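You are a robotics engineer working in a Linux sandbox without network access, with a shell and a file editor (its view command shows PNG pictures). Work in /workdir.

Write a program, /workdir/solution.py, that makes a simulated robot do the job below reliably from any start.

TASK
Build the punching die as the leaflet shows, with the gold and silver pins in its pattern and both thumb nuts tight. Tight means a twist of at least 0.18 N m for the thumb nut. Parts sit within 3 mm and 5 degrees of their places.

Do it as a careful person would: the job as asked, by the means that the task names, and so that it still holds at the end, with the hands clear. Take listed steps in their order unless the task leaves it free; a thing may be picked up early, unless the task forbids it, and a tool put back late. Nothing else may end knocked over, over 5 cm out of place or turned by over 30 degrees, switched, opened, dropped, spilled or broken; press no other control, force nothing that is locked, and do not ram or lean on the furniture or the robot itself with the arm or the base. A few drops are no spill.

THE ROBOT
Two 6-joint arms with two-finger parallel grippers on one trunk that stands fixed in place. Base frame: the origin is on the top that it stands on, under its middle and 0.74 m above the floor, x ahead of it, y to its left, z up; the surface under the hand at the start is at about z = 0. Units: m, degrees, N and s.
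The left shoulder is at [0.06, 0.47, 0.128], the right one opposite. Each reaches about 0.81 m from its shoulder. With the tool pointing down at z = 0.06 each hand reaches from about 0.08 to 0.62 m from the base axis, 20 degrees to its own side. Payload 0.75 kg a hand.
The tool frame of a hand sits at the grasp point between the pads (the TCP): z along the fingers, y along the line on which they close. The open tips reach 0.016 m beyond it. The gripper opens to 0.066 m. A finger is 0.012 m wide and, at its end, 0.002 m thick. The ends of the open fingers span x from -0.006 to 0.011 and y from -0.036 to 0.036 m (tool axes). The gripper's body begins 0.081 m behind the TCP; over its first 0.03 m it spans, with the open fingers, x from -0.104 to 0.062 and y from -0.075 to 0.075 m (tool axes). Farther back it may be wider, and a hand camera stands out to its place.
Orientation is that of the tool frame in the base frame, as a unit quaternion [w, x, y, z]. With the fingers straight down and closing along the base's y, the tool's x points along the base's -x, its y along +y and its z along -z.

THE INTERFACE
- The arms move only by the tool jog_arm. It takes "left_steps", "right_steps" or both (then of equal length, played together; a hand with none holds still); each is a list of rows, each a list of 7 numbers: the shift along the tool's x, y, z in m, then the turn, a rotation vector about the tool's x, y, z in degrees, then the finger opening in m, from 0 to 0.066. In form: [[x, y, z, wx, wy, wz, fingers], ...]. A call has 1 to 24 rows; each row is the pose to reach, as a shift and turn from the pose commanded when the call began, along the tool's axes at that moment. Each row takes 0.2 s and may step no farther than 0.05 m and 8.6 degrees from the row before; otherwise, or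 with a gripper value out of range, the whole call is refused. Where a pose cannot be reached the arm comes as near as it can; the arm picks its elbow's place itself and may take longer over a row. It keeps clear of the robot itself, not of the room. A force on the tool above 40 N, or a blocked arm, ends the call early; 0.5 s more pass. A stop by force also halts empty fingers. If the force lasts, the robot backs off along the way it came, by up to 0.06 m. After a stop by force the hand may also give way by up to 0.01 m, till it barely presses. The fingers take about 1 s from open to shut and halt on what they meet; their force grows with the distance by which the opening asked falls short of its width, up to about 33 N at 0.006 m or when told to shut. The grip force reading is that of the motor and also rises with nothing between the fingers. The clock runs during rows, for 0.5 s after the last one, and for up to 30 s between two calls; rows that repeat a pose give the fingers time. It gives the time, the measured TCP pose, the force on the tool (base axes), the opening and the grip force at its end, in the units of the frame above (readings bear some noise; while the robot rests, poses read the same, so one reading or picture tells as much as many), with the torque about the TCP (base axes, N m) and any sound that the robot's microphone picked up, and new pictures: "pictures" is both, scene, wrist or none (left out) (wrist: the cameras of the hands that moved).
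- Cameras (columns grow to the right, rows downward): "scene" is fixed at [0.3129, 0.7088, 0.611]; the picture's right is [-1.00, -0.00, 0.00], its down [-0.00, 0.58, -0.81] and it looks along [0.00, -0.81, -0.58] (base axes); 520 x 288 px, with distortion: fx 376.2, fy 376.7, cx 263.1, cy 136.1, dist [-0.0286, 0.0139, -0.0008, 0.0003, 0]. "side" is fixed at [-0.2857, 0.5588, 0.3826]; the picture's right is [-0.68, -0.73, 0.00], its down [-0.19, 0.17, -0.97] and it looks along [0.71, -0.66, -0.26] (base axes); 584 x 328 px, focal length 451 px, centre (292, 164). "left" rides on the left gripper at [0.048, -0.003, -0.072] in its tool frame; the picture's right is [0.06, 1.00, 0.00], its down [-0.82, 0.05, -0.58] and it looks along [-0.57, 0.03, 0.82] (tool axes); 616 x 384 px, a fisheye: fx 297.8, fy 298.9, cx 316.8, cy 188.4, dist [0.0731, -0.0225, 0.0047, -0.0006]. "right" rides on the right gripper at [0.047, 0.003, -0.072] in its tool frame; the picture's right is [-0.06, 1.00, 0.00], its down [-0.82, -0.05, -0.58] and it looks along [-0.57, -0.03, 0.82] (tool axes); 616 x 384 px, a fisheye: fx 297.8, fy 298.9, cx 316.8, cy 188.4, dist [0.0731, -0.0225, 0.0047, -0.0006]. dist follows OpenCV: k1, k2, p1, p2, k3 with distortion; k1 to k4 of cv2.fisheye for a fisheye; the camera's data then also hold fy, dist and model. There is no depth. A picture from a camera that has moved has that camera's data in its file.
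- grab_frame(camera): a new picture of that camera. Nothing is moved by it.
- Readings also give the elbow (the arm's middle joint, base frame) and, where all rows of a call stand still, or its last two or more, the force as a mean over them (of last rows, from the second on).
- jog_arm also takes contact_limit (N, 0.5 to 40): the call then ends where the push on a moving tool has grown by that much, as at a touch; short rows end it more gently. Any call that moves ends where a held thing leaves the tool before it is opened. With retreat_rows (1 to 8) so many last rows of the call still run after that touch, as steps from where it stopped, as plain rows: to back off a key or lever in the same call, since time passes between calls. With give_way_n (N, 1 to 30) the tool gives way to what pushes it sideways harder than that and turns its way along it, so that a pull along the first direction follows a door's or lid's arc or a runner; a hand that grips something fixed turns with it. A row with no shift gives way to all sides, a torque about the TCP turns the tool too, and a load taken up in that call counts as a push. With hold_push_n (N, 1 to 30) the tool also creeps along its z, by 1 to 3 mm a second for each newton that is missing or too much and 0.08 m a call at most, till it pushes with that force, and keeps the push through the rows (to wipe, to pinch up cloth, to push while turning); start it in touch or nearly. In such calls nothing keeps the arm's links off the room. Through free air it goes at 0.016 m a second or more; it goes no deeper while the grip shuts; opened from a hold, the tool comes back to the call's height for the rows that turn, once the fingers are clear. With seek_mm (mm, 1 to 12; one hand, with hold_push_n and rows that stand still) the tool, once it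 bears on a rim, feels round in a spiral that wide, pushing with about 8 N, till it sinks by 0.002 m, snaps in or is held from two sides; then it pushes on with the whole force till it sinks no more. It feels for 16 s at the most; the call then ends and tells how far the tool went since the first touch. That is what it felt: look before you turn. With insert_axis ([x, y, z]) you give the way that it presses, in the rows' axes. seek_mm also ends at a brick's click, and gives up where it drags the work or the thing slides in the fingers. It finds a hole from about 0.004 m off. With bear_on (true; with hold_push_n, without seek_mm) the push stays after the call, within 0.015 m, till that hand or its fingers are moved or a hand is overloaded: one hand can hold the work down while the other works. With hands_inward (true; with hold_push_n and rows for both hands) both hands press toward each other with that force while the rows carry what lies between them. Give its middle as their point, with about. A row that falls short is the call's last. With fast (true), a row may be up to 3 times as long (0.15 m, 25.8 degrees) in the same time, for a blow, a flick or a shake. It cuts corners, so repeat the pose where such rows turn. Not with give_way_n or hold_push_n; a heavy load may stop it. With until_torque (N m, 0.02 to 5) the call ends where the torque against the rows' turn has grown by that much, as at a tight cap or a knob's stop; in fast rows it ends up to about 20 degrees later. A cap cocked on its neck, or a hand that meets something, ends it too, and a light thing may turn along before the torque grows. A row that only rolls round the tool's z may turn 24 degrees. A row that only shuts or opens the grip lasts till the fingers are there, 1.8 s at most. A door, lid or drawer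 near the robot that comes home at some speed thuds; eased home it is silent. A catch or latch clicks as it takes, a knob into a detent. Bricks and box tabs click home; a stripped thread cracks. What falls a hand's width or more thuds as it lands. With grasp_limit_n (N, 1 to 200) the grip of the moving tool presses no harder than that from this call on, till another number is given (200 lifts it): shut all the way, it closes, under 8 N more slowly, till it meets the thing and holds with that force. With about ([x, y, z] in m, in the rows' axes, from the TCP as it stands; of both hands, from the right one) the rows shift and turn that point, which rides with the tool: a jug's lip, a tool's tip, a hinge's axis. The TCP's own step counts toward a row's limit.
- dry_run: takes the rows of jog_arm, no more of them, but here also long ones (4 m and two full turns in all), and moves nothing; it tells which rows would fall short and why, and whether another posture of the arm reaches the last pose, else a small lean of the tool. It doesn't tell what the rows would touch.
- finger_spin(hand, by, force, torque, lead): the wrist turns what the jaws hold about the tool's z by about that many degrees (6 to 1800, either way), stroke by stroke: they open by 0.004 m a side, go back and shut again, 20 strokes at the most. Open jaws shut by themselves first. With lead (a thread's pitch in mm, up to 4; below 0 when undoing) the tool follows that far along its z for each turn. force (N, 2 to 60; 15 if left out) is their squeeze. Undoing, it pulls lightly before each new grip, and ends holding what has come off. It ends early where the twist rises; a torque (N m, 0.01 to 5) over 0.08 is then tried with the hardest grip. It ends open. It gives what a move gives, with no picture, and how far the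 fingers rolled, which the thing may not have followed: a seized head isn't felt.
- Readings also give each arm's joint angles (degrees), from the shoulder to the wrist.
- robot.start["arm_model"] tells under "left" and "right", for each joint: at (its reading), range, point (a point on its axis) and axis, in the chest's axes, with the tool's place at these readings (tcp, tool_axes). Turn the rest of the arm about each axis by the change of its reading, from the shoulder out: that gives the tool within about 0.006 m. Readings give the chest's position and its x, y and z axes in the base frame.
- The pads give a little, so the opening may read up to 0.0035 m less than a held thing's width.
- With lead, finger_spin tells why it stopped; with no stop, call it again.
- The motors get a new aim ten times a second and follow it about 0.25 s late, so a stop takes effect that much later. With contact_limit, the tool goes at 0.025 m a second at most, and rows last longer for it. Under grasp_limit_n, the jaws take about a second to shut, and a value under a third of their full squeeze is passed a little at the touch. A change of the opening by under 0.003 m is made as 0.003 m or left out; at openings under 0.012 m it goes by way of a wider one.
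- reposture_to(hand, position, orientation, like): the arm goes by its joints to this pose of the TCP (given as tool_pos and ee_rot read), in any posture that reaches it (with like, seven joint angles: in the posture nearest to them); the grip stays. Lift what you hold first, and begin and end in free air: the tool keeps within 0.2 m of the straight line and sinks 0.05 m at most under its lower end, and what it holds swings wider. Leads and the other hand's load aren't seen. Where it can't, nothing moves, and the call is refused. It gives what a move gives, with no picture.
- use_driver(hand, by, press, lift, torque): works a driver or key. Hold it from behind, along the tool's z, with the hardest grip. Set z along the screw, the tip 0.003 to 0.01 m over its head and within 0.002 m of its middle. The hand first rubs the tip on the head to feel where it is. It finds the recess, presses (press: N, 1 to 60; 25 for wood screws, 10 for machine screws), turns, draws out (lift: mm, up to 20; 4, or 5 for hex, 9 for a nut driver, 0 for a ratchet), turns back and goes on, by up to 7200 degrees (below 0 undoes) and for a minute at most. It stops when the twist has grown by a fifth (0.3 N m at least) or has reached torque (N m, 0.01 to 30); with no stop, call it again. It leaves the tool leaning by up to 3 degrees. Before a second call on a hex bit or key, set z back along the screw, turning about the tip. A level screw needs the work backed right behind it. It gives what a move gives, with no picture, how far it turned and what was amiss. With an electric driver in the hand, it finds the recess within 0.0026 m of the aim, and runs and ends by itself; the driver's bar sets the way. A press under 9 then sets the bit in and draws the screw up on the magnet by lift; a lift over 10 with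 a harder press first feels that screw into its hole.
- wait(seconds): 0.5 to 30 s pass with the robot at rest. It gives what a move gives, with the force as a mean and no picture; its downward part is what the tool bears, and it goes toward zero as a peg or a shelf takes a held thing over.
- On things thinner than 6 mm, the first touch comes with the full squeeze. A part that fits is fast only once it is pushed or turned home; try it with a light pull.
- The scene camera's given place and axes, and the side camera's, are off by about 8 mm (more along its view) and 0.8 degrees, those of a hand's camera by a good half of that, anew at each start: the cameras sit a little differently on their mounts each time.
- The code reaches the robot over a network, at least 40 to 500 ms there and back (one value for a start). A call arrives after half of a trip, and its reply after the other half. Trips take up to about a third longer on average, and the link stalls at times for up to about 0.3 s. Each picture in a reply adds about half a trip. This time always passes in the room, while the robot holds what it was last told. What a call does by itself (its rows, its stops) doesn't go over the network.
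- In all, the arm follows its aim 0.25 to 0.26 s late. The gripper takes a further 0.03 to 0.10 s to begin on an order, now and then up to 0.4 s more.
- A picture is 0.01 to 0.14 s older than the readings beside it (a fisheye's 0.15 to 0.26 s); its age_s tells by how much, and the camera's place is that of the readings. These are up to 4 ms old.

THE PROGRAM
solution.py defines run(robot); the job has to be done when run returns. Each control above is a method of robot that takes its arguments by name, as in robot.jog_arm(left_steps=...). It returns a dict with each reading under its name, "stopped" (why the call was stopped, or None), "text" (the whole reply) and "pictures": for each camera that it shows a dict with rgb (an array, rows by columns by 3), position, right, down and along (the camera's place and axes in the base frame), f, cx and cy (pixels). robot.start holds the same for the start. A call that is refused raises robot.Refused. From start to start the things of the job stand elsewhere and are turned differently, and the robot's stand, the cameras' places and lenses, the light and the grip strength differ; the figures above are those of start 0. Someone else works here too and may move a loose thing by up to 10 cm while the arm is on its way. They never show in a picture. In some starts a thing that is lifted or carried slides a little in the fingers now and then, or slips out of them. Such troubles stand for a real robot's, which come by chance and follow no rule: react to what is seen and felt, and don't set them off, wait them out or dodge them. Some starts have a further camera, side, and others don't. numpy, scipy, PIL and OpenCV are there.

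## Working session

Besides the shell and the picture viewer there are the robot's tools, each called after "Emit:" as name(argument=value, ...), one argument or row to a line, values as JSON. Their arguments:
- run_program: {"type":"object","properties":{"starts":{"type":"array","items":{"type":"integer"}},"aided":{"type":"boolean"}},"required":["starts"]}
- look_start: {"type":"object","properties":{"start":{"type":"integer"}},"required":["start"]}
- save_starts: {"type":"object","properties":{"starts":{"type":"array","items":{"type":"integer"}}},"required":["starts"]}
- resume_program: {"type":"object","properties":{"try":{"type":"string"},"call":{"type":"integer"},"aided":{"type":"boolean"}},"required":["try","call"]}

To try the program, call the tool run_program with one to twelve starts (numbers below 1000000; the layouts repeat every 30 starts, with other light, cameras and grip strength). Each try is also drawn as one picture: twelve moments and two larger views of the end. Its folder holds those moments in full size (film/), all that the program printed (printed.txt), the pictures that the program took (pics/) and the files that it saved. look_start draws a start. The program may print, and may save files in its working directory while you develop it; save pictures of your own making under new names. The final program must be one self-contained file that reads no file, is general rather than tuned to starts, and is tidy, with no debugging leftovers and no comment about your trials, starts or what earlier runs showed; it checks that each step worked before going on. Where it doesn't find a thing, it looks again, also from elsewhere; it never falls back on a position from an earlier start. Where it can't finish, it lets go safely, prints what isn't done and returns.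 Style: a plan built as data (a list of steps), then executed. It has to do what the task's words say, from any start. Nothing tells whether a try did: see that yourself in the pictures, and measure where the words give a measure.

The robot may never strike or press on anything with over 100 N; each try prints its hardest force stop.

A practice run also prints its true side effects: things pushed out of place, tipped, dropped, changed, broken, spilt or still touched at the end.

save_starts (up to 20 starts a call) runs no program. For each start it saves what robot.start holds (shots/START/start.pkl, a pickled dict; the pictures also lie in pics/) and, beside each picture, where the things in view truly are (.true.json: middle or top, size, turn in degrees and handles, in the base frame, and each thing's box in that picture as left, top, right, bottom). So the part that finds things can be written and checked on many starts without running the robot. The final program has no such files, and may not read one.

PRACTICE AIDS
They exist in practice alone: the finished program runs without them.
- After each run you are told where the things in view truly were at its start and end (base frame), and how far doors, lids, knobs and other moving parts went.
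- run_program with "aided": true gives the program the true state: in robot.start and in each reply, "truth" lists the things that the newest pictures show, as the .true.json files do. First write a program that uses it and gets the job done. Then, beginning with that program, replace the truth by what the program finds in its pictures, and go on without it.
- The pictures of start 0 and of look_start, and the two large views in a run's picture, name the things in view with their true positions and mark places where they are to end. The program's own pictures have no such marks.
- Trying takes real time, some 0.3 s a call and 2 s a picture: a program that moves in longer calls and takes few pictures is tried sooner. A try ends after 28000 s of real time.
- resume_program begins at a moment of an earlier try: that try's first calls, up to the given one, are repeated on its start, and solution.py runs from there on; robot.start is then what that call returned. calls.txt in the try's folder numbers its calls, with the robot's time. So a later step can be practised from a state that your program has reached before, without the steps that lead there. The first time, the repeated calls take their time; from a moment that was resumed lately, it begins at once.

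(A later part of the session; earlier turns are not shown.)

```bash
cd /workdir && cat src/c_map.py src/d_kit.py
```

```text
# ---------------------------------------------------------------- the map

class Frame:
    """A pose relative to a base frame (None is the table), with six uncertain numbers."""

    def __init__(self, world, base, offset):
        self.base, self.offset, self.index = base, offset, world.enrol(self)

    def pose(self):
        return self.offset if self.base is None else self.base.pose() @ self.offset

    def nudge(self, x):
        self.offset = self.offset @ twist(x)

    def sway(self):
        """Twist, in the table's frame, per unit of each of the six numbers."""
        return adjoint(self.pose())

    def rides_on(self, other):
        return self is other or (self.base is not None and self.base.rides_on(other))


class Joints(Frame):
    """An arm's tool; its six numbers are the errors of the joint readings."""

    def __init__(self, world, shoulder):
        super().__init__(world, None, np.zeros(6))
        self.shoulder, self.angles = np.array(shoulder, float), np.zeros(6)

    def pose(self):
        return chain(self.shoulder, self.angles + self.offset)[0]

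    def nudge(self, x):
        self.offset = self.offset + x

    def sway(self):
        return chain(self.shoulder, self.angles + self.offset)[1]


class Thing(Frame):
    """A body of some kind, with its origin under its middle."""

    def __init__(self, world, kind, base=None, offset=shift()):
        super().__init__(world, base, offset)
        self.kind, self.known = kind, False
        world.things.append(self)


class Marks:
    """The edge points of some things that a view should show, and how the map moves them."""

    def __init__(self, world, view, things):
        camera, hand = view.camera.pose(), view.camera.base
        to_camera, camera_sway, found = inverse(camera), world.sway(view.camera), []
        blockers = [(t.kind.shape, inverse(t.pose())) for t in world.things if t.known or t in things]
        for number, thing in enumerate(things):
            T = thing.pose()
            points, steps, dark = thing.kind.shape.outline(carry(inverse(T), camera[:3, 3]))
            points, steps = carry(T, points), steps @ T[:3, :3].T
            seen = np.flatnonzero(view.shows(view.pixels(points), not thing.rides_on(hand)))
            for shape, to_shape in blockers:
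                seen = seen[~shape.hides(carry(to_shape, points[seen]), carry(to_shape, camera[:3, 3]))]
            points, steps = points[seen], steps[seen]
            pixel = view.project(carry(to_camera, points))
            by_shift = np.stack([view.project(carry(to_camera, points + axis * 0.01)) - pixel
                                 for axis in np.eye(3)], 2) * 100
            by_twist = np.concatenate([by_shift, np.cross(points[:, None], by_shift) * DEG], 2)
            found.append((pixel, np.einsum('nij,nj->ni', by_shift, steps), dark[seen],
                          by_twist @ (world.sway(thing) - camera_sway), np.full(len(seen), number)))
        self.pixel, step, self.dark, self.motion, self.owner = (np.concatenate(c) for c in zip(*found))
        length = np.linalg.norm(step, axis=1) + 1e-9
        self.normal = step[:, ::-1] * (-1, 1) / length[:, None]
        self.weight = np.minimum(length / 3, 1) * np.where(self.dark, 2, 1)

    def thin(self, count):
        keep = slice(None, None, len(self.pixel) // count + 1)
        for name, values in vars(self).items():
            setattr(self, name, values[keep])
        return self


class World:
    """Where everything is and how well that is known: a Kalman filter fed with edges."""

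    def __init__(self):
        self.frames, self.things, self.doubt = [], [], np.zeros((0, 0))

    def enrol(self, frame):
        self.frames.append(frame)
        self.doubt = np.pad(self.doubt, (0, 6))
        return slice(len(self.doubt) - 6, len(self.doubt))

    def sway(self, frame):
        sway = np.zeros((6, len(self.doubt)))
        while frame is not None:
            sway[:, frame.index], frame = frame.sway(), frame.base
        return sway

    def nudge(self, x):
        for frame in self.frames:
            if x[frame.index].any():
                frame.nudge(x[frame.index])

    def save(self):
        return [(f.base, f.offset) for f in self.frames], self.doubt.copy()

    def restore(self, saved):
        for frame, (base, offset) in zip(self.frames, saved[0]):
            frame.base, frame.offset = base, offset
        self.doubt = saved[1].copy()

    def fade(self, frame, keep):
        self.doubt[frame.index] *= keep
        self.doubt[:, frame.index] *= keep

    def loosen(self, frame, sigmas, about=None):
        """Add doubt about a frame, given along its own axes or those of the pose about."""
        A = np.eye(6) if about is None else adjoint(inverse(frame.pose()) @ about)
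        self.doubt[frame.index, frame.index] += A @ np.diag(np.square(sigmas)) @ A.T

    def put(self, thing, base, T, sigmas, about=None):
        """Say that a thing is at T and from now on moves with base."""
        thing.base, thing.offset, thing.known = base, T if base is None else inverse(base.pose()) @ T, True
        self.fade(thing, 0)
        self.loosen(thing, sigmas, about)

    def root(self):
        values, vectors = np.linalg.eigh(self.doubt)
        return vectors[:, values > 1e-9] * np.sqrt(values[values > 1e-9])

    def anchor(self, view, thing, sigma):
        """Take it that a thing shows within sigma pixels of where the map has it."""
        motion = Marks(self, view, [thing]).motion
        rows = motion.reshape(-1, len(self.doubt)) @ (root := self.root())
        certainty = np.eye(root.shape[1]) + rows.T @ rows * 2 / (max(len(motion), 1) * sigma ** 2)
        self.doubt = root @ np.linalg.solve(certainty, root.T)

    def fit(self, view, things):
        """Move the map so that the things lie on the view's edges; give the share of each that does."""
        root = self.root()
        total = np.zeros(root.shape[1])
        for scale in (1.2, 0.25):
            marks = Marks(self, view, things).thin(450)
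            if len(marks.pixel) < 12:
                return np.zeros(len(things))
            motion = marks.motion @ root * scale
            _, sizes, ways = np.linalg.svd(motion.reshape(-1, len(total)), full_matrices=False)
            sizes /= np.sqrt(len(motion))
            if sizes[0] > 1:
                ways = ways[sizes > 0.4][:10]
                blurs = [b for b in (16, 12, 8, 8, 4, 4, 2, 2) if b <= max(sizes[0] * 0.7, 2)]
                step = view.search(marks, motion @ ways.T, blurs) @ ways * scale
                self.nudge(root @ step)
                total += step
        for reach in (4, 3, 2, 2):
            marks = Marks(self, view, things)
            if len(marks.pixel) < 12:
                return np.zeros(len(things))
            miss, strength = view.nearest_edges(marks, reach)
            rows, step = np.einsum('ni,nij->nj', marks.normal, marks.motion) @ root, 0 * total
            for _ in range(3):
                left = miss - rows @ step
                weight = marks.weight * np.minimum(strength / 10, 1) / (1 + (left * 2.5 / reach) ** 2) ** 2
                certainty = np.eye(len(total)) + rows.T @ (rows * weight[:, None])
                step = np.linalg.solve(certainty, rows.T @ (weight * miss) - total)
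            self.nudge(root @ step)
            total += step
        self.doubt = root @ np.linalg.solve(certainty, root.T)
        hit = (np.abs(miss - rows @ step) < 0.9) * np.clip(strength / 2 - 0.5, 0, 1) * marks.weight
        self.last = marks, hit, total  #D
        hits, full = (np.bincount(marks.owner * 2 + marks.dark, w, 2 * len(things)).reshape(-1, 2)
                      for w in (hit, marks.weight))
        return np.minimum(hits[:, 0] / (full[:, 0] + 2), (hits[:, 1] + 8) / (full[:, 1] + 8) + 0.1)


# ---------------------------------------------------------------- finding things by colour

# Log ratios red : green and blue : green, counted from those of the table.
HUES = {'table': (0, 0), 'grey': (0.3, 0.22), 'wood': (0.52, -0.25), 'blue': (-0.2, 0.7), 'red': (1.3, 0.15)}
AREA_CORNER, AREA_SIZE, CELL = np.array([60, -580]), (290, 540), 2


def colour_map(view, height):
    """For each colour, how much each cell of the work area has it (-1 to 1; 0 where unseen)."""
    cells = np.moveaxis(np.indices(AREA_SIZE), 0, -1) * CELL + AREA_CORNER
    pixels = view.pixels(np.dstack([cells, np.full(AREA_SIZE, height)]))
    eye = view.camera.pose()[:3, 3]
    seen = view.shows(pixels) & (np.linalg.norm(cells - eye[:2], axis=2) < 1.1 * eye[2])
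    if seen.sum() < 100:
        return None
    red, green, blue = np.moveaxis(np.log(view.sample(pixels, cv2.blur(view.image, (2, 2))) + 6), -1, 0)
    tone = np.dstack([red - green, blue - green, green])
    greenness = -tone[seen][:, :2].sum(1)
    tone -= np.median(tone[seen][greenness >= np.median(greenness)], 0)
    like = {name: 1 / (((tone[..., :2] - hue) ** 2).sum(2) + 0.003) ** 2 for name, hue in HUES.items()}
    share = {name: value / sum(like.values()) for name, value in like.items()}
    share['black'] = (1 - share['wood']) * np.clip(-0.5 - tone[..., 2] * 2, 0, 1) * (1 - share['table'] / 2)
    share['light'] = share['grey'] * np.clip(0.7 + tone[..., 2] * 2, 0, 1)
    return {name: ((2 * value - 1) * seen).astype(np.float32) for name, value in share.items()}


def candidates(view, kind, height, count):
    """Poses at which a patch of the kind's size and colour lies in the view, best first."""
    colours = colour_map(view, height + kind.height)
    if colours is None:
        return []
    half = int(kind.length / 2 + 14) // CELL + 4
    x, y = (np.indices((2 * half + 1,) * 2) - half) * CELL
    yaws, scores = np.arange(-90, 90, 3 if kind.length > 50 else 180), []
    for yaw in yaws * DEG:
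        along, across = x * np.cos(yaw) + y * np.sin(yaw), y * np.cos(yaw) - x * np.sin(yaw)
        outside = np.maximum(np.abs(along) - kind.length / 2, np.abs(across) - kind.width / 2)
        inner, border = outside < 0, (outside > 2) & (outside < 14)
        pattern = (inner / inner.sum() - border / border.sum()).astype(np.float32)
        scores.append(cv2.filter2D(colours[kind.colour], -1, pattern, borderType=cv2.BORDER_CONSTANT))
    best, best_yaw, poses = np.max(scores, 0), yaws[np.argmax(scores, 0)], []
    while len(poses) < count and best.max() > 0.5:
        cell = np.unravel_index(best.argmax(), best.shape)
        poses.append(flat(*(AREA_CORNER + np.array(cell) * CELL), height, best_yaw[cell]))
        cv2.circle(best, (int(cell[1]), int(cell[0])), int(min(kind.length, 60) / CELL), 0, -1)
    return poses


# ---------------------------------------------------------------- the kit

class Kind:
    """Shape, outer size and colour of a kind of thing; tips is how high over its foot it is gripped."""

    def __init__(self, name, shape, size, colour, tips=0):
        self.name, self.shape, self.colour, self.tips = name, shape, colour, tips
        self.length, self.width, self.height = size
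        self.round = self.length == self.width


POSTS = {'left': 121.9, 'right': -121.9}          # along the die, whose x points to the robot's left
POST_TOP = 92
PIN_HOLES = (3.5 - np.arange(8)) * 25.4
RACK_HOLES = (3.5 - np.arange(8)) * 36


def ring_kind(name, radius, bore, height, chamfer, colour, tips, hub=0):
    shape = Shape(cylinders=[(0, 0, radius, hub, height, chamfer, chamfer)], rims=[(0, 0, bore, height - chamfer)])
    return Kind(name, shape, (2 * radius, 2 * radius, height), colour, tips)


def bar_kind(name, width, height, post_hole, pin_hole, colour, tips):
    holes = [(x, 0, post_hole, height) for x in POSTS.values()]
    holes += [(x, 0, pin_hole, height) for x in PIN_HOLES if pin_hole]
    shape = Shape([(273.8, width, 0, height)], **{'rims' if colour == 'black' else 'holes': holes})
    return Kind(name, shape, (273.8, width, height), colour, tips)


def pin_kind(name, length, colour):
    shape = Shape(cylinders=[(0, 0, 3, 0, length - 10, 0.6, 0), (0, 0, 6.4, length - 10, length, 0, 0.6)])
    return Kind(name, shape, (12.8, 12.8, length), colour, length - 8)


DIE = Kind('die', Shape([(283.8, 72, 0, 18)], [(x, 0, 4, 18, POST_TOP, 0, 1) for x in POSTS.values()],
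                        [(x, 0, 3.1, 18) for x in PIN_HOLES]), (284, 72, 18), 'grey')
TRAY = Kind('tray', Shape([(168, 108, 0, 10)]), (168, 108, 10), 'wood')
RACK = Kind('rack', Shape([(290, 48, 0, 6), (290, 32, 6, 30)]), (290, 48, 15), 'wood')
GUIDE_BAR = bar_kind('guide bar', 30, 14, 4.3, 3.3, 'light', 3)
PIN_CARRIER = bar_kind('pin carrier', 26, 8, 4.2, 3.1, 'black', 1)
PRESSURE_BAR = bar_kind('pressure bar', 24, 8, 4.5, 0, 'blue', 1)
SPACER = ring_kind('spacer', 12.55, 4.6, 5, 0.65, 'wood', 0.6)
BUFFER = ring_kind('buffer', 10.55, 4.55, 20, 1, 'red', 9)
NUT = ring_kind('thumb nut', 13.8, 4.2, 14, 0, 'black', 5, hub=4.3)
GOLD_PIN, SILVER_PIN = pin_kind('gold pin', 51, 'wood'), pin_kind('silver pin', 47, 'grey')
BARS, PINS = (GUIDE_BAR, PIN_CARRIER, PRESSURE_BAR), (GOLD_PIN, SILVER_PIN)
RAIL_TOP, RACK_FLOOR = 12, 6
ON_TRAY = [(kind, shift(x, y, z)) for kind, x, z in ((SPACER, -60, 18), (BUFFER, 0, 10), (NUT, 60, 10))
           for y in (30, -30)]
```

```bash
cd /workdir && cat src/e_arm.py
```

```text
# ---------------------------------------------------------------- the arms

CAMERA_MOUNTS = {'left': (47.4, -2.9, -71.9, -28.11, -26.41, 83.63),
                 'right': (47.6, 2.8, -71.9, -26.88, -28.55, 90.2)}
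JOINT_SCATTER = np.array([0.08, 0.12, 0.18, 0.1, 0.16, 0.14])
SHOULDER = np.eye(6)[1]
OPEN = 66
MAST = 186                     # the robot lets no hand nearer than this to its own axis


class Arm:
    """An arm with friction in its joints: each joint is told to go a lead beyond where it shall stop."""

    def __init__(self, robot, world, name):
        self.robot, self.world, self.name = robot, world, name
        self.side = 1 if name == 'left' else -1
        self.joints = Joints(world, (60, 470 * self.side, 128))
        self.hand = Frame(world, self.joints, shift())
        self.camera = Frame(world, self.hand, twist(CAMERA_MOUNTS[name]))
        world.loosen(self.joints, (0.5, 0.6, 0.6, 2, 2, 2))
        world.loosen(self.camera, (3, 3, 5, 0.4, 0.4, 0.4))
        self.leads = np.array([[-0.14, -2.45, -0.8, -0.18, -0.25, -0.15], [0.14, -0.1, 0.15, 0.18, 0.25, 0.25]])
        self.read(robot.start)
        self.told, self.grip = self.joints.angles.copy(), OPEN
        self.in_step, self.last_look = False, None

    def read(self, reply):
        """Take in a reply; the tool's pose refines the coarse joint readings."""
        axes = Rotation.from_quat(np.roll(reply[self.name + '_ee_rot'], -1)).as_matrix()
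        tool = pose(np.array(reply[self.name + '_tool_pos']) * 1000, axes)
        angles = np.delete(reply[self.name + '_joint angles'], 2) * (-self.side, 1, 1, -self.side, 1, -self.side)
        T, twists = chain(self.joints.shoulder, angles)
        effect, miss = adjoint(inverse(T)) @ twists, untwist(inverse(T) @ tool)
        self.joints.angles = angles + np.linalg.solve(effect.T @ effect + 2 * np.eye(6), effect.T @ miss)
        self.opening = reply[self.name + '_grip_width'] * 1000
        if np.abs(miss).max() > 3: log('BAD READ', miss)  #D
        return reply

    def angles_for(self, T):
        """Joint readings at which the hand truly is at T; None if it cannot get there."""
        angles = joint_angles(self.joints.shoulder, T @ inverse(self.hand.offset))
        if angles is not None and np.hypot(*carry(T, [(0, 0, 0), (0, 0, -WRIST_TO_TOOL)]).T[:2]).min() > MAST:
            angles -= self.joints.offset
            if ((angles > JOINT_RANGE[0]) & (angles < JOINT_RANGE[1])).all():
                return angles
        return None

    def reach(self, T):
        angles = self.angles_for(T)
        if angles is None:
            raise Trouble(f'a place is beyond the reach of the {self.name} arm')
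        return angles

    def get_in_step(self):
        """Give an absolute order, so that later relative rows start from a known pose."""
        self.told = self.joints.angles + self.leads.mean(0)
        T = chain(self.joints.shoulder, self.told)[0]
        x, y, z, w = Rotation.from_matrix(T[:3, :3]).as_quat().tolist()
        self.read(self.robot.reposture_to(hand=self.name, position=(T[:3, 3] / 1000).tolist(),
                                          orientation=[w, x, y, z]))
        self.in_step = True

    def play(self, orders, **options):
        """Send joint orders as rows."""
        rows, before = [], self.told
        for order in orders:
            move = untwist(inverse(chain(self.joints.shoulder, before)[0]) @ chain(self.joints.shoulder, order)[0])
            count = int(max(np.linalg.norm(move[:3]) / 45, np.linalg.norm(move[3:]) / 8)) + 1
            rows.extend(np.linspace(before, order, count + 1)[1:])
            before = order
        for first in range(0, len(rows), 24):
            batch, origin = rows[first:first + 24], inverse(chain(self.joints.shoulder, self.told)[0])
            moves = [untwist(origin @ chain(self.joints.shoulder, row)[0]) for row in batch]
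            steps = [[*(m[:3] / 1000).tolist(), *m[3:].tolist(), float(self.grip) / 1000] for m in moves]
            before = self.joints.angles  #D
            reply = self.read(self.robot.jog_arm(**{self.name + '_steps': steps}, pictures='none', **options))
            self.told = batch[-1]
            MOVES.append(dict(hand=self.name, before=before, rows=batch, after=self.joints.angles, grip=self.grip, w=self.opening, call=self.robot.count, t=reply['time_s'], F=reply[self.name + '_ft_force'], held=[t.kind.name for t in self.world.things if t.base is self.hand]))  #D
            if reply['stopped'] or 'out of reach' in reply['text']:
                log('STOP', reply['stopped'])  #D
                self.told, self.in_step = self.joints.angles.copy(), False
                raise Trouble(f'the {self.name} arm stopped early ({reply["stopped"] or "out of reach"})')

    def follow(self, path, free=True):
        """Run along a list of joint angles; in free air, learn the leads from where that ends."""
        at, way, orders = self.joints.angles, np.zeros(6), []
        for angles in path:
            moves = np.abs(angles - at) > 0.03
            way, at = np.where(moves, np.sign(angles - at), way), np.where(moves, angles, at)
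            orders.append(at + self.leads.mean(0) + way * np.ptp(self.leads, axis=0) / 2)
        self.play(orders + orders[-1:])
        MOVES[-1].update(way=way, goal=at, free=free, leads=self.leads.copy())  #D
        if free and self.in_step:
            lesson = np.clip(at - self.joints.angles, -0.6, 0.6) * 0.3
            self.leads += [lesson * (way < 0), lesson * (way > 0)]

    def straight(self, start, end, pace):
        """Joint angles along a straight line, about pace mm apart and closer toward its end."""
        move = untwist(inverse(start) @ end)
        count = int(max(np.linalg.norm(move[:3]) / pace, np.linalg.norm(move[3:]) / 6) * 1.3) + 1
        return [self.reach(between(start, end, part)) for part in eased(count)]

    def slide(self, goal, pace=10, free=True):
        self.follow(self.straight(self.hand.pose(), goal, pace), free)

    def raised(self, T, level):
        """T lifted to a level, and drawn toward the shoulder as far as the reach demands."""
        T = shift(z=max(level - T[2, 3], 0)) @ T
        inward = np.append((self.joints.shoulder - T[:3, 3])[:2], 0)
        for part in np.arange(0, 0.5, 0.01):
            angles = self.angles_for(shift(*inward * part) @ T)
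            if angles is not None and angles[2] > JOINT_RANGE[0, 2] + 10:
                return shift(*inward * part) @ T
        raise Trouble(f'the {self.name} arm cannot get over the work')

    def travel(self, goal, level):
        """Up to a level, across by the joints, and down to the goal."""
        start = self.hand.pose()
        up, over = self.raised(start, level), self.raised(goal, level)
        path = self.straight(start, up, 20) if up[2, 3] > start[2, 3] + 2 else []
        a, b = self.angles_for(up), self.angles_for(over)
        count = int(max(np.linalg.norm((up - over)[:3, 3]) / 25, np.abs(b - a).max() / 7) * 1.3) + 1
        path += [a + (b - a) * part for part in eased(count)]
        if over[2, 3] > goal[2, 3]:
            path += self.straight(over, goal, 20)
        self.follow(path)
        if not self.in_step:
            self.get_in_step()

    def effect(self, point):
        """How a point that rides with the hand moves per degree of each joint."""
        twists = self.joints.sway()
        return twists[:3] + np.cross(twists[3:].T, point).T * DEG

    def hover(self, goal, height):
        """The pose from which a dip by that height leads to the goal."""
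        arm_length = np.linalg.norm((goal[:3, 3] - self.joints.shoulder)[:2])
        angles = self.reach(goal) + self.joints.offset - SHOULDER * height / arm_length / DEG
        return chain(self.joints.shoulder, angles)[0] @ self.hand.offset

    def aim(self, goal, points, within, height, tries):
        """Hover so that a dip takes points that ride with the hand to their places at the goal.

        The joints move in small jumps, so only those are moved that are worth their scatter.
        """
        places = carry(goal, points)
        weights = np.r_[np.ones(places.size) / np.sqrt(len(places)), np.multiply((0.6, 0.6, 0.1), within)]
        for _ in range(tries):
            now = self.hand.pose()
            at, slant = carry(now, points), goal[:3, :3] @ untwist(inverse(now) @ goal)[3:]
            effect = np.vstack([*map(self.effect, at), self.joints.sway()[3:]])
            miss = np.r_[(places - at).ravel(), slant]
            fall, above = -effect[2:-3:3].mean(0), -miss[2:-3:3].mean()
            miss -= effect[:, 1] * above / fall[1]
            effect -= np.outer(effect[:, 1], fall / fall[1])
            log('  aim', miss, above)  #D
            miss[2:-3:3] *= 0.3; effect[2:-3:3] *= 0.3
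            miss, effect = miss * weights, effect * weights[:, None]
            if np.linalg.norm(miss[:-3]) < within and np.linalg.norm(miss) < 1.5 * within and above > height - 2:
                return
            scatter, best = ((effect * JOINT_SCATTER) ** 2).sum(0) * 0.3, (np.inf, None)
            for used in np.indices((2, 1, 2, 2, 2, 2)).reshape(6, -1).T:
                step = np.linalg.solve((effect * used).T @ (effect * used) + 0.02 * np.eye(6), used * (miss @ effect))
                best = min(best, (((miss - effect @ step) ** 2).sum() + scatter @ used, step), key=lambda b: b[0])
            step = best[1]
            if not -1.5 < above - fall @ step - height < 3:
                step[1] = (above - fall @ step - height) / fall[1]
            log('     step', step)  #D
            self.follow([self.joints.angles + step])

    def dip(self, depth, slack=0.7, push=4):
        """Lower the hand by the shoulder alone: the other joints stay stuck, so it does not stray.

        Gives what is left of the depth; a hand that is held up is told to go push mm farther.
        """
        start, fall = self.joints.angles, -self.effect(self.hand.pose()[:3, 3])[2]
        order = start + self.leads.mean(0) + SHOULDER * np.ptp(self.leads, axis=0) / 2
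        told = np.linspace(0, depth - 2, int(abs(depth) / 3) + 2)[1:]
        while True:
            self.play([order + SHOULDER * part / fall[1] for part in (*told, told[-1])])
            left = depth - (self.joints.angles - start) @ fall
            log('  dip', depth, 'told', told[-1], 'left', left)  #D
            if left < slack or told[-1] >= depth + push:
                return left
            told = [min(told[-1] + max(left, 1), depth + push)]

    def set_grip(self, opening, **options):
        self.grip = opening
        self.play([self.joints.angles + self.leads.mean(0)] * 2, **options)

    def view(self):
        """Take a picture. The hand's unexplained error is partly new wherever it has moved."""
        still = {self.name + '_steps': [[0, 0, 0, 0, 0, 0, float(self.grip) / 1000]]}
        picture = self.read(self.robot.jog_arm(**still, pictures='wrist'))['pictures'][self.name]
        now, keep = self.hand.pose(), 0
        if self.last_look is not None:
            move = untwist(inverse(self.last_look) @ now)
            keep = 0.98 * np.exp(-np.linalg.norm(move[:3]) / 400 - np.linalg.norm(move[3:]) / 150)
        self.hand.offset, self.last_look = twist(untwist(self.hand.offset) * keep), now
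        self.world.fade(self.hand, keep)
        self.world.loosen(self.hand, np.sqrt(1 - keep ** 2) * np.array([1, 1, 1, 0.25, 0.25, 0.25]))
        view = View(picture, self.camera)
        view.mask_fingers(self.opening)
        view.call = self.robot.count; view.opening = self.opening  #D
        return view


def eased(count):
    """Parts of a way, with a soft start and stop."""
    parts = np.arange(1, count + 1) / count
    return parts - np.sin(2 * np.pi * parts) / (4 * np.pi)
```

```bash
cd /workdir && cat src/f_job.py
```

```text
# ---------------------------------------------------------------- seeing

SEEN = 0.45                    # share of a thing's outline that has to lie on edges
OVER_ALL = POST_TOP + 22       # what travels keeps above this height
ON_TABLE = np.array([1, 1, 0.02, 0.005, 0.005, 1])
PADS = shift(3, 0, 12)         # where the pads bear, in the tool frame

# Places of the hand (x, y, z, yaw) from which the left or the right camera overlooks the table.
LOOKOUTS = {'left': ((265, 150, 290, 0), (215, 230, 260, 0), (350, 170, 260, 0), (170, 130, 270, 0)),
            'right': ((265, -150, 290, 0), (330, -365, 290, 90), (380, -170, 250, 0), (170, -130, 270, 0))}


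class Bench:
    """The arms, the things on the table, and the ways to look at them."""

    def __init__(self, robot):
        self.world = world = World()
        self.arms = {name: Arm(robot, world, name) for name in ('left', 'right')}
        self.one = {kind: Thing(world, kind) for kind in (DIE, TRAY, RACK, *BARS)}
        self.die, self.tray, self.rack = self.one[DIE], self.one[TRAY], self.one[RACK]
        riders = [Thing(world, kind, self.tray, offset) for kind, offset in ON_TRAY]
        riders += [Thing(world, GOLD_PIN, self.rack, shift(x, 0, RACK_FLOOR)) for x in RACK_HOLES]
        for thing in riders:
            world.loosen(thing, (0.3, 0.3, 0.1, 0.4, 0.4, 0))

    def riders(self, base):
        return [base] + [thing for thing in self.world.things if thing.rides_on(base) and thing is not base]

    def match(self, view, things, need=SEEN):
        """Fit things to a view; the map keeps the result only if the first of them is there."""
        saved = self.world.save()
        snap(self, view, things)  #D
        shares = self.world.fit(view, things)
        overlay(self, view, things, shares, saved)  #D
        if shares[0] < need:
            self.world.restore(saved)
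            return {}
        return dict(zip(things, shares))

    def wake(self, hand):
        """Find out how the camera sits on the hand, from the fingers in its picture."""
        arm = self.arms[hand]
        arm.get_in_step()
        fingers = Thing(self.world, Kind('fingers', finger_shape(arm.opening), (0, 0, 0), ''), arm.hand)
        if not self.match(arm.view(), [fingers]):
            raise Trouble(f'the {hand} camera does not show its fingers')
        self.world.things.remove(fingers)

    def make_way(self, arm):
        for other in self.arms.values():
            if other is not arm and other.hand.pose()[1, 3] * other.side < 350:
                other.travel(flat(240, 400 * other.side, 200, 0) @ DOWN, 200)

    def spot(self, view, thing):
        """Look for a long thing anywhere in a view."""
        before, was_known, best = self.world.save(), thing.known, (0.6, None)
        group, heading = self.riders(thing), yaw_of(thing.pose()) if thing.known else 90
        for guess in candidates(view, thing.kind, RAIL_TOP * (thing.kind in BARS), 3):
            ways = sorted((guess, guess @ turn(z=180)), key=lambda T: -np.cos((yaw_of(T) - heading) * DEG))
            for T in ways[:1 + (thing is self.tray and not was_known)]:
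                self.world.put(thing, None, T, ON_TABLE * (60, 60, 1, 1, 1, 20))
                self.world.anchor(view, thing, 4)
                snap(self, view, group)  #D
                shares = self.world.fit(view, group)
                overlay(self, view, group, shares, before)  #D
                share = (shares[0] + np.median(shares)) / 2
                if share > best[0]:
                    best = share, self.world.save()
                self.world.restore(before)
            if best[0] > 0.8:
                break
        thing.known = was_known
        if best[1]:
            self.world.restore(best[1])
            for member in group:
                member.known = True
        return best[1] is not None

    def overlook(self, arm, thing):
        """A pose of the hand from which its camera has the whole length of a thing in view."""
        x, y = thing.pose()[:2, 3]
        ways = [arm.raised(flat(x, y, 260, yaw_of(thing.pose()) + side) @ shift(-35) @ DOWN, 0) for side in (-90, 90)
                if arm.angles_for(flat(250, 200 * arm.side, 200, yaw_of(thing.pose()) + side) @ DOWN) is not None]
        return min(ways, key=lambda T: abs(arm.reach(T)[5]))

    def find(self, hand, kind, first=0):
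        """Look from one place after another until a long thing has been seen from end to end."""
        arm, thing = self.arms[hand], self.one[kind]
        places = [flat(*place) @ DOWN for place in np.roll(LOOKOUTS[hand], -first, 0)]
        self.make_way(arm)
        for place in [None] * thing.known + places:
            for closer in (place is None, True):
                arm.travel(self.overlook(arm, thing) if closer else place, OVER_ALL + 60)
                view = arm.view()
                if not self.spot(view, thing):
                    break
                ends = carry(thing.pose(), [(x * kind.length / 2, 0, kind.height) for x in (-1, 1)])
                if closer or view.shows(view.pixels(ends)).all():
                    return view
        raise Trouble(f'the {kind.name} is nowhere to be seen')

    def sort_pins(self):
        """Tell the gold pins in the rack from the silver ones: they are the four yellowest."""
        arm, pins = self.arms['right'], self.riders(self.rack)[1:]
        patch = np.c_[np.indices((3, 3)).reshape(2, -1).T * 2.5 - 2.5, np.full(9, 49)]
        view = self.find(arm.name, RACK)
        pixels = view.pixels(np.array([carry(pin.pose(), patch) for pin in pins]))
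        if not view.shows(pixels).all():
            raise Trouble('some pins are out of sight')
        red, _, blue = np.moveaxis(np.log(view.sample(pixels) + 6), -1, 0)
        log('yellow', np.median(red - blue, 1))  #D
        for number in np.argsort(np.median(red - blue, 1))[:4]:
            pins[number].kind = SILVER_PIN

    def observe(self, arm, thing, doubts=(2, 6)):
        """Measure a thing on the table, and all that rides on it, from where the hand is."""
        view = arm.view()
        for doubt in doubts:
            self.world.loosen(thing, ON_TABLE * (doubt, doubt, 1, 1, 1, doubt / 3))
            view.shares = self.match(view, self.riders(thing))
            if view.shares:
                return view
        raise Trouble(f'the {thing.kind.name} is not where it was')

    def measure_held(self, arm, part, view, looseness):
        """Find out how a part lies between the pads; give how far its foot has strayed."""
        ends = feet(part.kind)
        before = carry(part.offset, ends)
        self.world.loosen(part, looseness, arm.hand.pose() @ PADS)
        if not self.match(view, [part]):
            raise Trouble(f'the {part.kind.name} has slipped')
        log('  held', untwist(inverse(PADS) @ part.offset @ DOWN)[:3], carry(part.offset, ends) - before, 'w', arm.opening)  #D
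        return np.linalg.norm(carry(part.offset, ends) - before, axis=1).max()


def feet(kind):
    """The points of a part that have to meet a post or a hole."""
    return [(x, 0, 0) for x in ((0,) if kind.round else POSTS.values())]


# ---------------------------------------------------------------- handling

class Job(Bench):
    """The steps of the plan."""

    def room(self, points, but):
        """Distance from points to the nearest thing, other than those left out."""
        return min(thing.kind.shape.distance(carry(inverse(thing.pose()), points))
                   for thing in self.world.things if thing.known and thing not in but)

    def choose(self, arm, options, opening, but, rise):
        """Of (cost, hand pose) pairs, the one with the easiest reach and enough room for the gripper."""
        best, points = (np.inf, None), gripper_points(opening)
        for cost, T in options:
            angles = arm.angles_for(shift(z=rise) @ T)
            if angles is not None and arm.angles_for(T) is not None:
                cost += max(50 - angles[2], 0) + abs(angles[5]) / 30
                if cost < best[0]:
                    cost += 3 * max(8 - self.room(carry(T, points), but), 0)
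                    best = min(best, (cost, T), key=lambda pair: pair[0])
        return best

    def grip_for(self, arm, part):
        """The cost of the best grip on a part, and the hand's pose for it."""
        kind = part.kind
        options = [(lean / 2, part.pose() @ shift(z=kind.tips + 4) @ turn(z=yaw) @ turn(y=-lean) @ DOWN
                    @ inverse(PADS) @ shift(3 * (kind is NUT)))
                   for yaw in range(0, 360, 15 if kind.round else 180) for lean in (0, 10, 20)[:1 + 2 * (kind in PINS)]]
        return self.choose(arm, options, kind.width + 12, (part, part.base), 40)

    def pick(self, arm, part):
        kind, fixture = part.kind, part.base or part
        cost, hold = self.grip_for(arm, part)
        if hold is None:
            raise Trouble(f'the {kind.name} is beyond the reach of the {arm.name} arm')
        log('pick', kind.name, cost, arm.angles_for(hold))  #D
        grip, height = inverse(part.pose()) @ hold, kind.height - kind.tips + 4
        self.make_way(arm)
        arm.grip = OPEN
        arm.travel(shift(z=height + 20) @ hold, OVER_ALL + 16)
        if self.observe(arm, fixture).shares[part] < SEEN:
            raise Trouble(f'the {kind.name} is not where it was')
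        arm.grip = kind.width + 12
        arm.slide(arm.hover(part.pose() @ grip, height))
        if self.observe(arm, fixture, (0.2,)).shares[part] < SEEN:
            raise Trouble(f'the {kind.name} is not where it was')
        pads = carry(PADS, [(0, 0, 0)] if kind.round else [(-25, 0, 0), (25, 0, 0)])
        arm.aim(part.pose() @ grip, pads, 0.8, height, 6)
        arm.dip((arm.hand.pose() - part.pose() @ grip)[2, 3], push=2)
        self.observe(arm, fixture, (0.2,))
        arm.set_grip(0)
        log('grip', arm.opening, untwist(inverse(grip) @ inverse(part.pose()) @ arm.hand.pose()))  #D
        if abs(arm.opening - kind.width + 1) > 3:
            raise Trouble(f'the fingers missed the {kind.name}')
        lies = inverse(arm.hand.pose()) @ part.pose()
        centred = shift(y=-carry(lies, (0, 0, kind.tips + 4))[1]) @ lies
        self.world.put(part, arm.hand, arm.hand.pose() @ centred, (0.7, 0.4, 0.5, 1, 1, 1), arm.hand.pose() @ PADS)
        arm.slide(shift(z=40) @ arm.hand.pose(), free=False)
        if not self.match(arm.view(), [part]) if kind not in PINS else False: log('NOT HELD?')  #D

    def travel_with(self, arm, part, goal):
        """Carry a part over everything to where the hand is at the goal."""
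        arm.travel(goal, OVER_ALL + (goal - goal @ part.offset)[2, 3])

    def let_go(self, arm, part, base, T, sigmas):
        arm.set_grip(part.kind.width + 10)
        self.world.put(part, base, T, sigmas)
        arm.slide(shift(z=max(30, OVER_ALL - arm.hand.pose()[2, 3])) @ arm.hand.pose(), free=False)

    def set_down(self, arm, part):
        """Put a ring on the table where both hands can get at it."""
        spots = [shift(x, y) for x in range(195, 400, 10) for y in range(-90, 100, 15)]
        spots = [T for T in spots if all(a.angles_for(shift(z=90) @ T @ DOWN) is not None for a in self.arms.values())]
        spot = max(spots, key=lambda T: min(self.room(carry(T, [(0, 0, 5)]), [part]), 45)
                   - abs(T[1, 3]) / 20 - T[0, 3] / 50)
        options = [(0, spot @ turn(z=yaw) @ inverse(part.offset)) for yaw in range(0, 360, 15)]
        hold = self.choose(arm, options, part.kind.width + 10, [part], 50)[1]
        self.travel_with(arm, part, arm.hover(hold, 8))
        self.measure_held(arm, part, arm.view(), (1, 0.2, 1, 0.5, 1.5, 0))
        arm.dip(part.pose()[2, 3] + 1.5, push=1)
        log('down', untwist(part.pose()))  #D
        self.let_go(arm, part, None, flat(*part.pose()[:2, 3], 0), ON_TABLE * (1, 1, 1, 1, 1, 0))

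    def thread(self, arm, part, onto, target, seat):
        """Get a held part started on its post or in its hole. target() is where its foot comes in."""
        kind = part.kind
        options = [(0, target() @ flat(0, 0, -seat, yaw) @ inverse(part.offset))
                   for yaw in range(0, 360, 15 if kind.round else 180)]
        cost, hold = self.choose(arm, options, kind.width + 10, (part, onto), seat + 25)
        if hold is None:
            raise Trouble(f'the die is beyond the reach of the {arm.name} arm')
        heading = turn(z=yaw_of(inverse(target()) @ hold @ part.offset))
        log('thread', kind.name, cost, arm.angles_for(hold))  #D

        def goal(*place):
            return target() @ shift(*place) @ heading @ inverse(part.offset)

        ends = feet(kind)
        for attempt in range(5):
            aside = arm.raised(goal(0, 65, 20), 0)
            if attempt:
                arm.travel(aside, aside[2, 3])
            else:
                self.travel_with(arm, part, aside)
            self.measure_held(arm, part, self.observe(arm, self.die), (1, 0.2, 1, 0.5, 1.5, 0.3))
            arm.travel(arm.hover(goal(0, 0, 0), 4), goal(0, 0, 16)[2, 3])
            if kind.round:
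                view = self.observe(arm, self.die, (0.1,))
            arm.aim(goal(0, 0, 0), carry(part.offset, ends), 0.3 if kind in PINS else 0.45, 3.5, 16)
            arm.dip(carry(inverse(target()) @ part.pose(), ends)[:, 2].max() + 7, slack=3, push=1)
            self.measure_held(arm, part, arm.view(), (0.3, 0.1, 0.3, 0.2, 0.2 if kind in PINS else 1.5, 0.2))
            at = carry(inverse(target()) @ part.pose(), ends)
            log('dipped', attempt, at - ends @ heading[:3, :3].T)  #D
            if at[:, 2].max() < -3 or kind is NUT:
                return goal
        raise Trouble(f'the {kind.name} does not go in')

    def mount(self, kind, hand, onto, x, mouth, seat):
        arm, onto = self.arms[hand], self.one[onto]
        part = min((thing for thing in self.world.things if thing.kind is kind and not thing.rides_on(self.die)),
                   key=lambda thing: np.linalg.norm(thing.pose()[:3, 3] - arm.joints.shoulder))
        if self.grip_for(arm, part)[1] is None:
            other = self.arms['left' if hand == 'right' else 'right']
            self.pick(other, part)
            self.set_down(other, part)
        self.pick(arm, part)
        if onto is not self.die:
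            self.world.loosen(onto, (0.2, 0.2, 0, 0, 0, 0.08))
        goal = self.thread(arm, part, onto, lambda: onto.pose() @ shift(x, 0, mouth), mouth - seat)
        if kind is NUT:
            for _ in range(4):
                reply = arm.read(arm.robot.finger_spin(hand=hand, by=1080, force=15, torque=0.25, lead=1.25))
                arm.told, arm.in_step, arm.grip = arm.joints.angles.copy(), False, arm.opening
                log('spun', untwist(inverse(self.die.pose()) @ part.pose()), arm.opening, arm.joints.angles)  #D
                self.observe(arm, self.die)
        else:
            arm.slide(arm.hover(goal(0, 0, seat - mouth), 3), 6, free=False)
            left = arm.dip((arm.hand.pose() - goal(0, 0, seat - mouth))[2, 3] + 0.5, push=3)
            log('seated', left)  #D
        self.let_go(arm, part, self.die, self.die.pose() @ shift(x, 0, onto.offset[2, 3] + seat),
                    (0.3, 0.3, 2, 0.1, 0.1, 0.05))
        shares = self.observe(arm, self.die).shares
        log('mounted', shares[part], untwist(part.offset) - (x, 0, onto.offset[2, 3] + seat, 0, 0, 0))  #D
        self.world.put(part, self.die, self.die.pose() @ shift(x, 0, onto.offset[2, 3] + seat), (0.3, 0.3, 0.1, 0.05, 0.05, 0.1))

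    def stand_clear(self):
        self.make_way(None)


# ---------------------------------------------------------------- the plan

def on_posts(kind, seat):
    return [('mount', kind, hand, DIE, x, POST_TOP, seat) for hand, x in POSTS.items()]


def in_holes(kind, holes):
    return [('mount', kind, 'left' if hole <= 4 else 'right', PIN_CARRIER, PIN_HOLES[hole - 1], 8, 18 - kind.height)
            for hole in holes]


PLAN = [('wake', 'left'), ('wake', 'right'),
        ('find', 'right', DIE), ('find', 'right', GUIDE_BAR, 1), ('find', 'right', PIN_CARRIER, 1),
        ('find', 'right', PRESSURE_BAR, 1), ('find', 'right', RACK, 2), ('sort_pins',),
        ('find', 'left', DIE), ('find', 'left', TRAY, 1),
        *on_posts(SPACER, 18),
        ('mount', GUIDE_BAR, 'right', DIE, 0, POST_TOP, 23),
        *on_posts(BUFFER, 37),
        ('mount', PIN_CARRIER, 'right', DIE, 0, POST_TOP, 57),
        *in_holes(GOLD_PIN, (1, 3, 8, 6)),
        *in_holes(SILVER_PIN, (7, 5, 2, 4)),
        ('mount', PRESSURE_BAR, 'right', DIE, 0, POST_TOP, 75),
        *on_posts(NUT, 83),
        ('stand_clear',)]


def run(robot):
    job = Job(robot)
    for step in PLAN:
        getattr(job, step[0])(*step[1:])
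```

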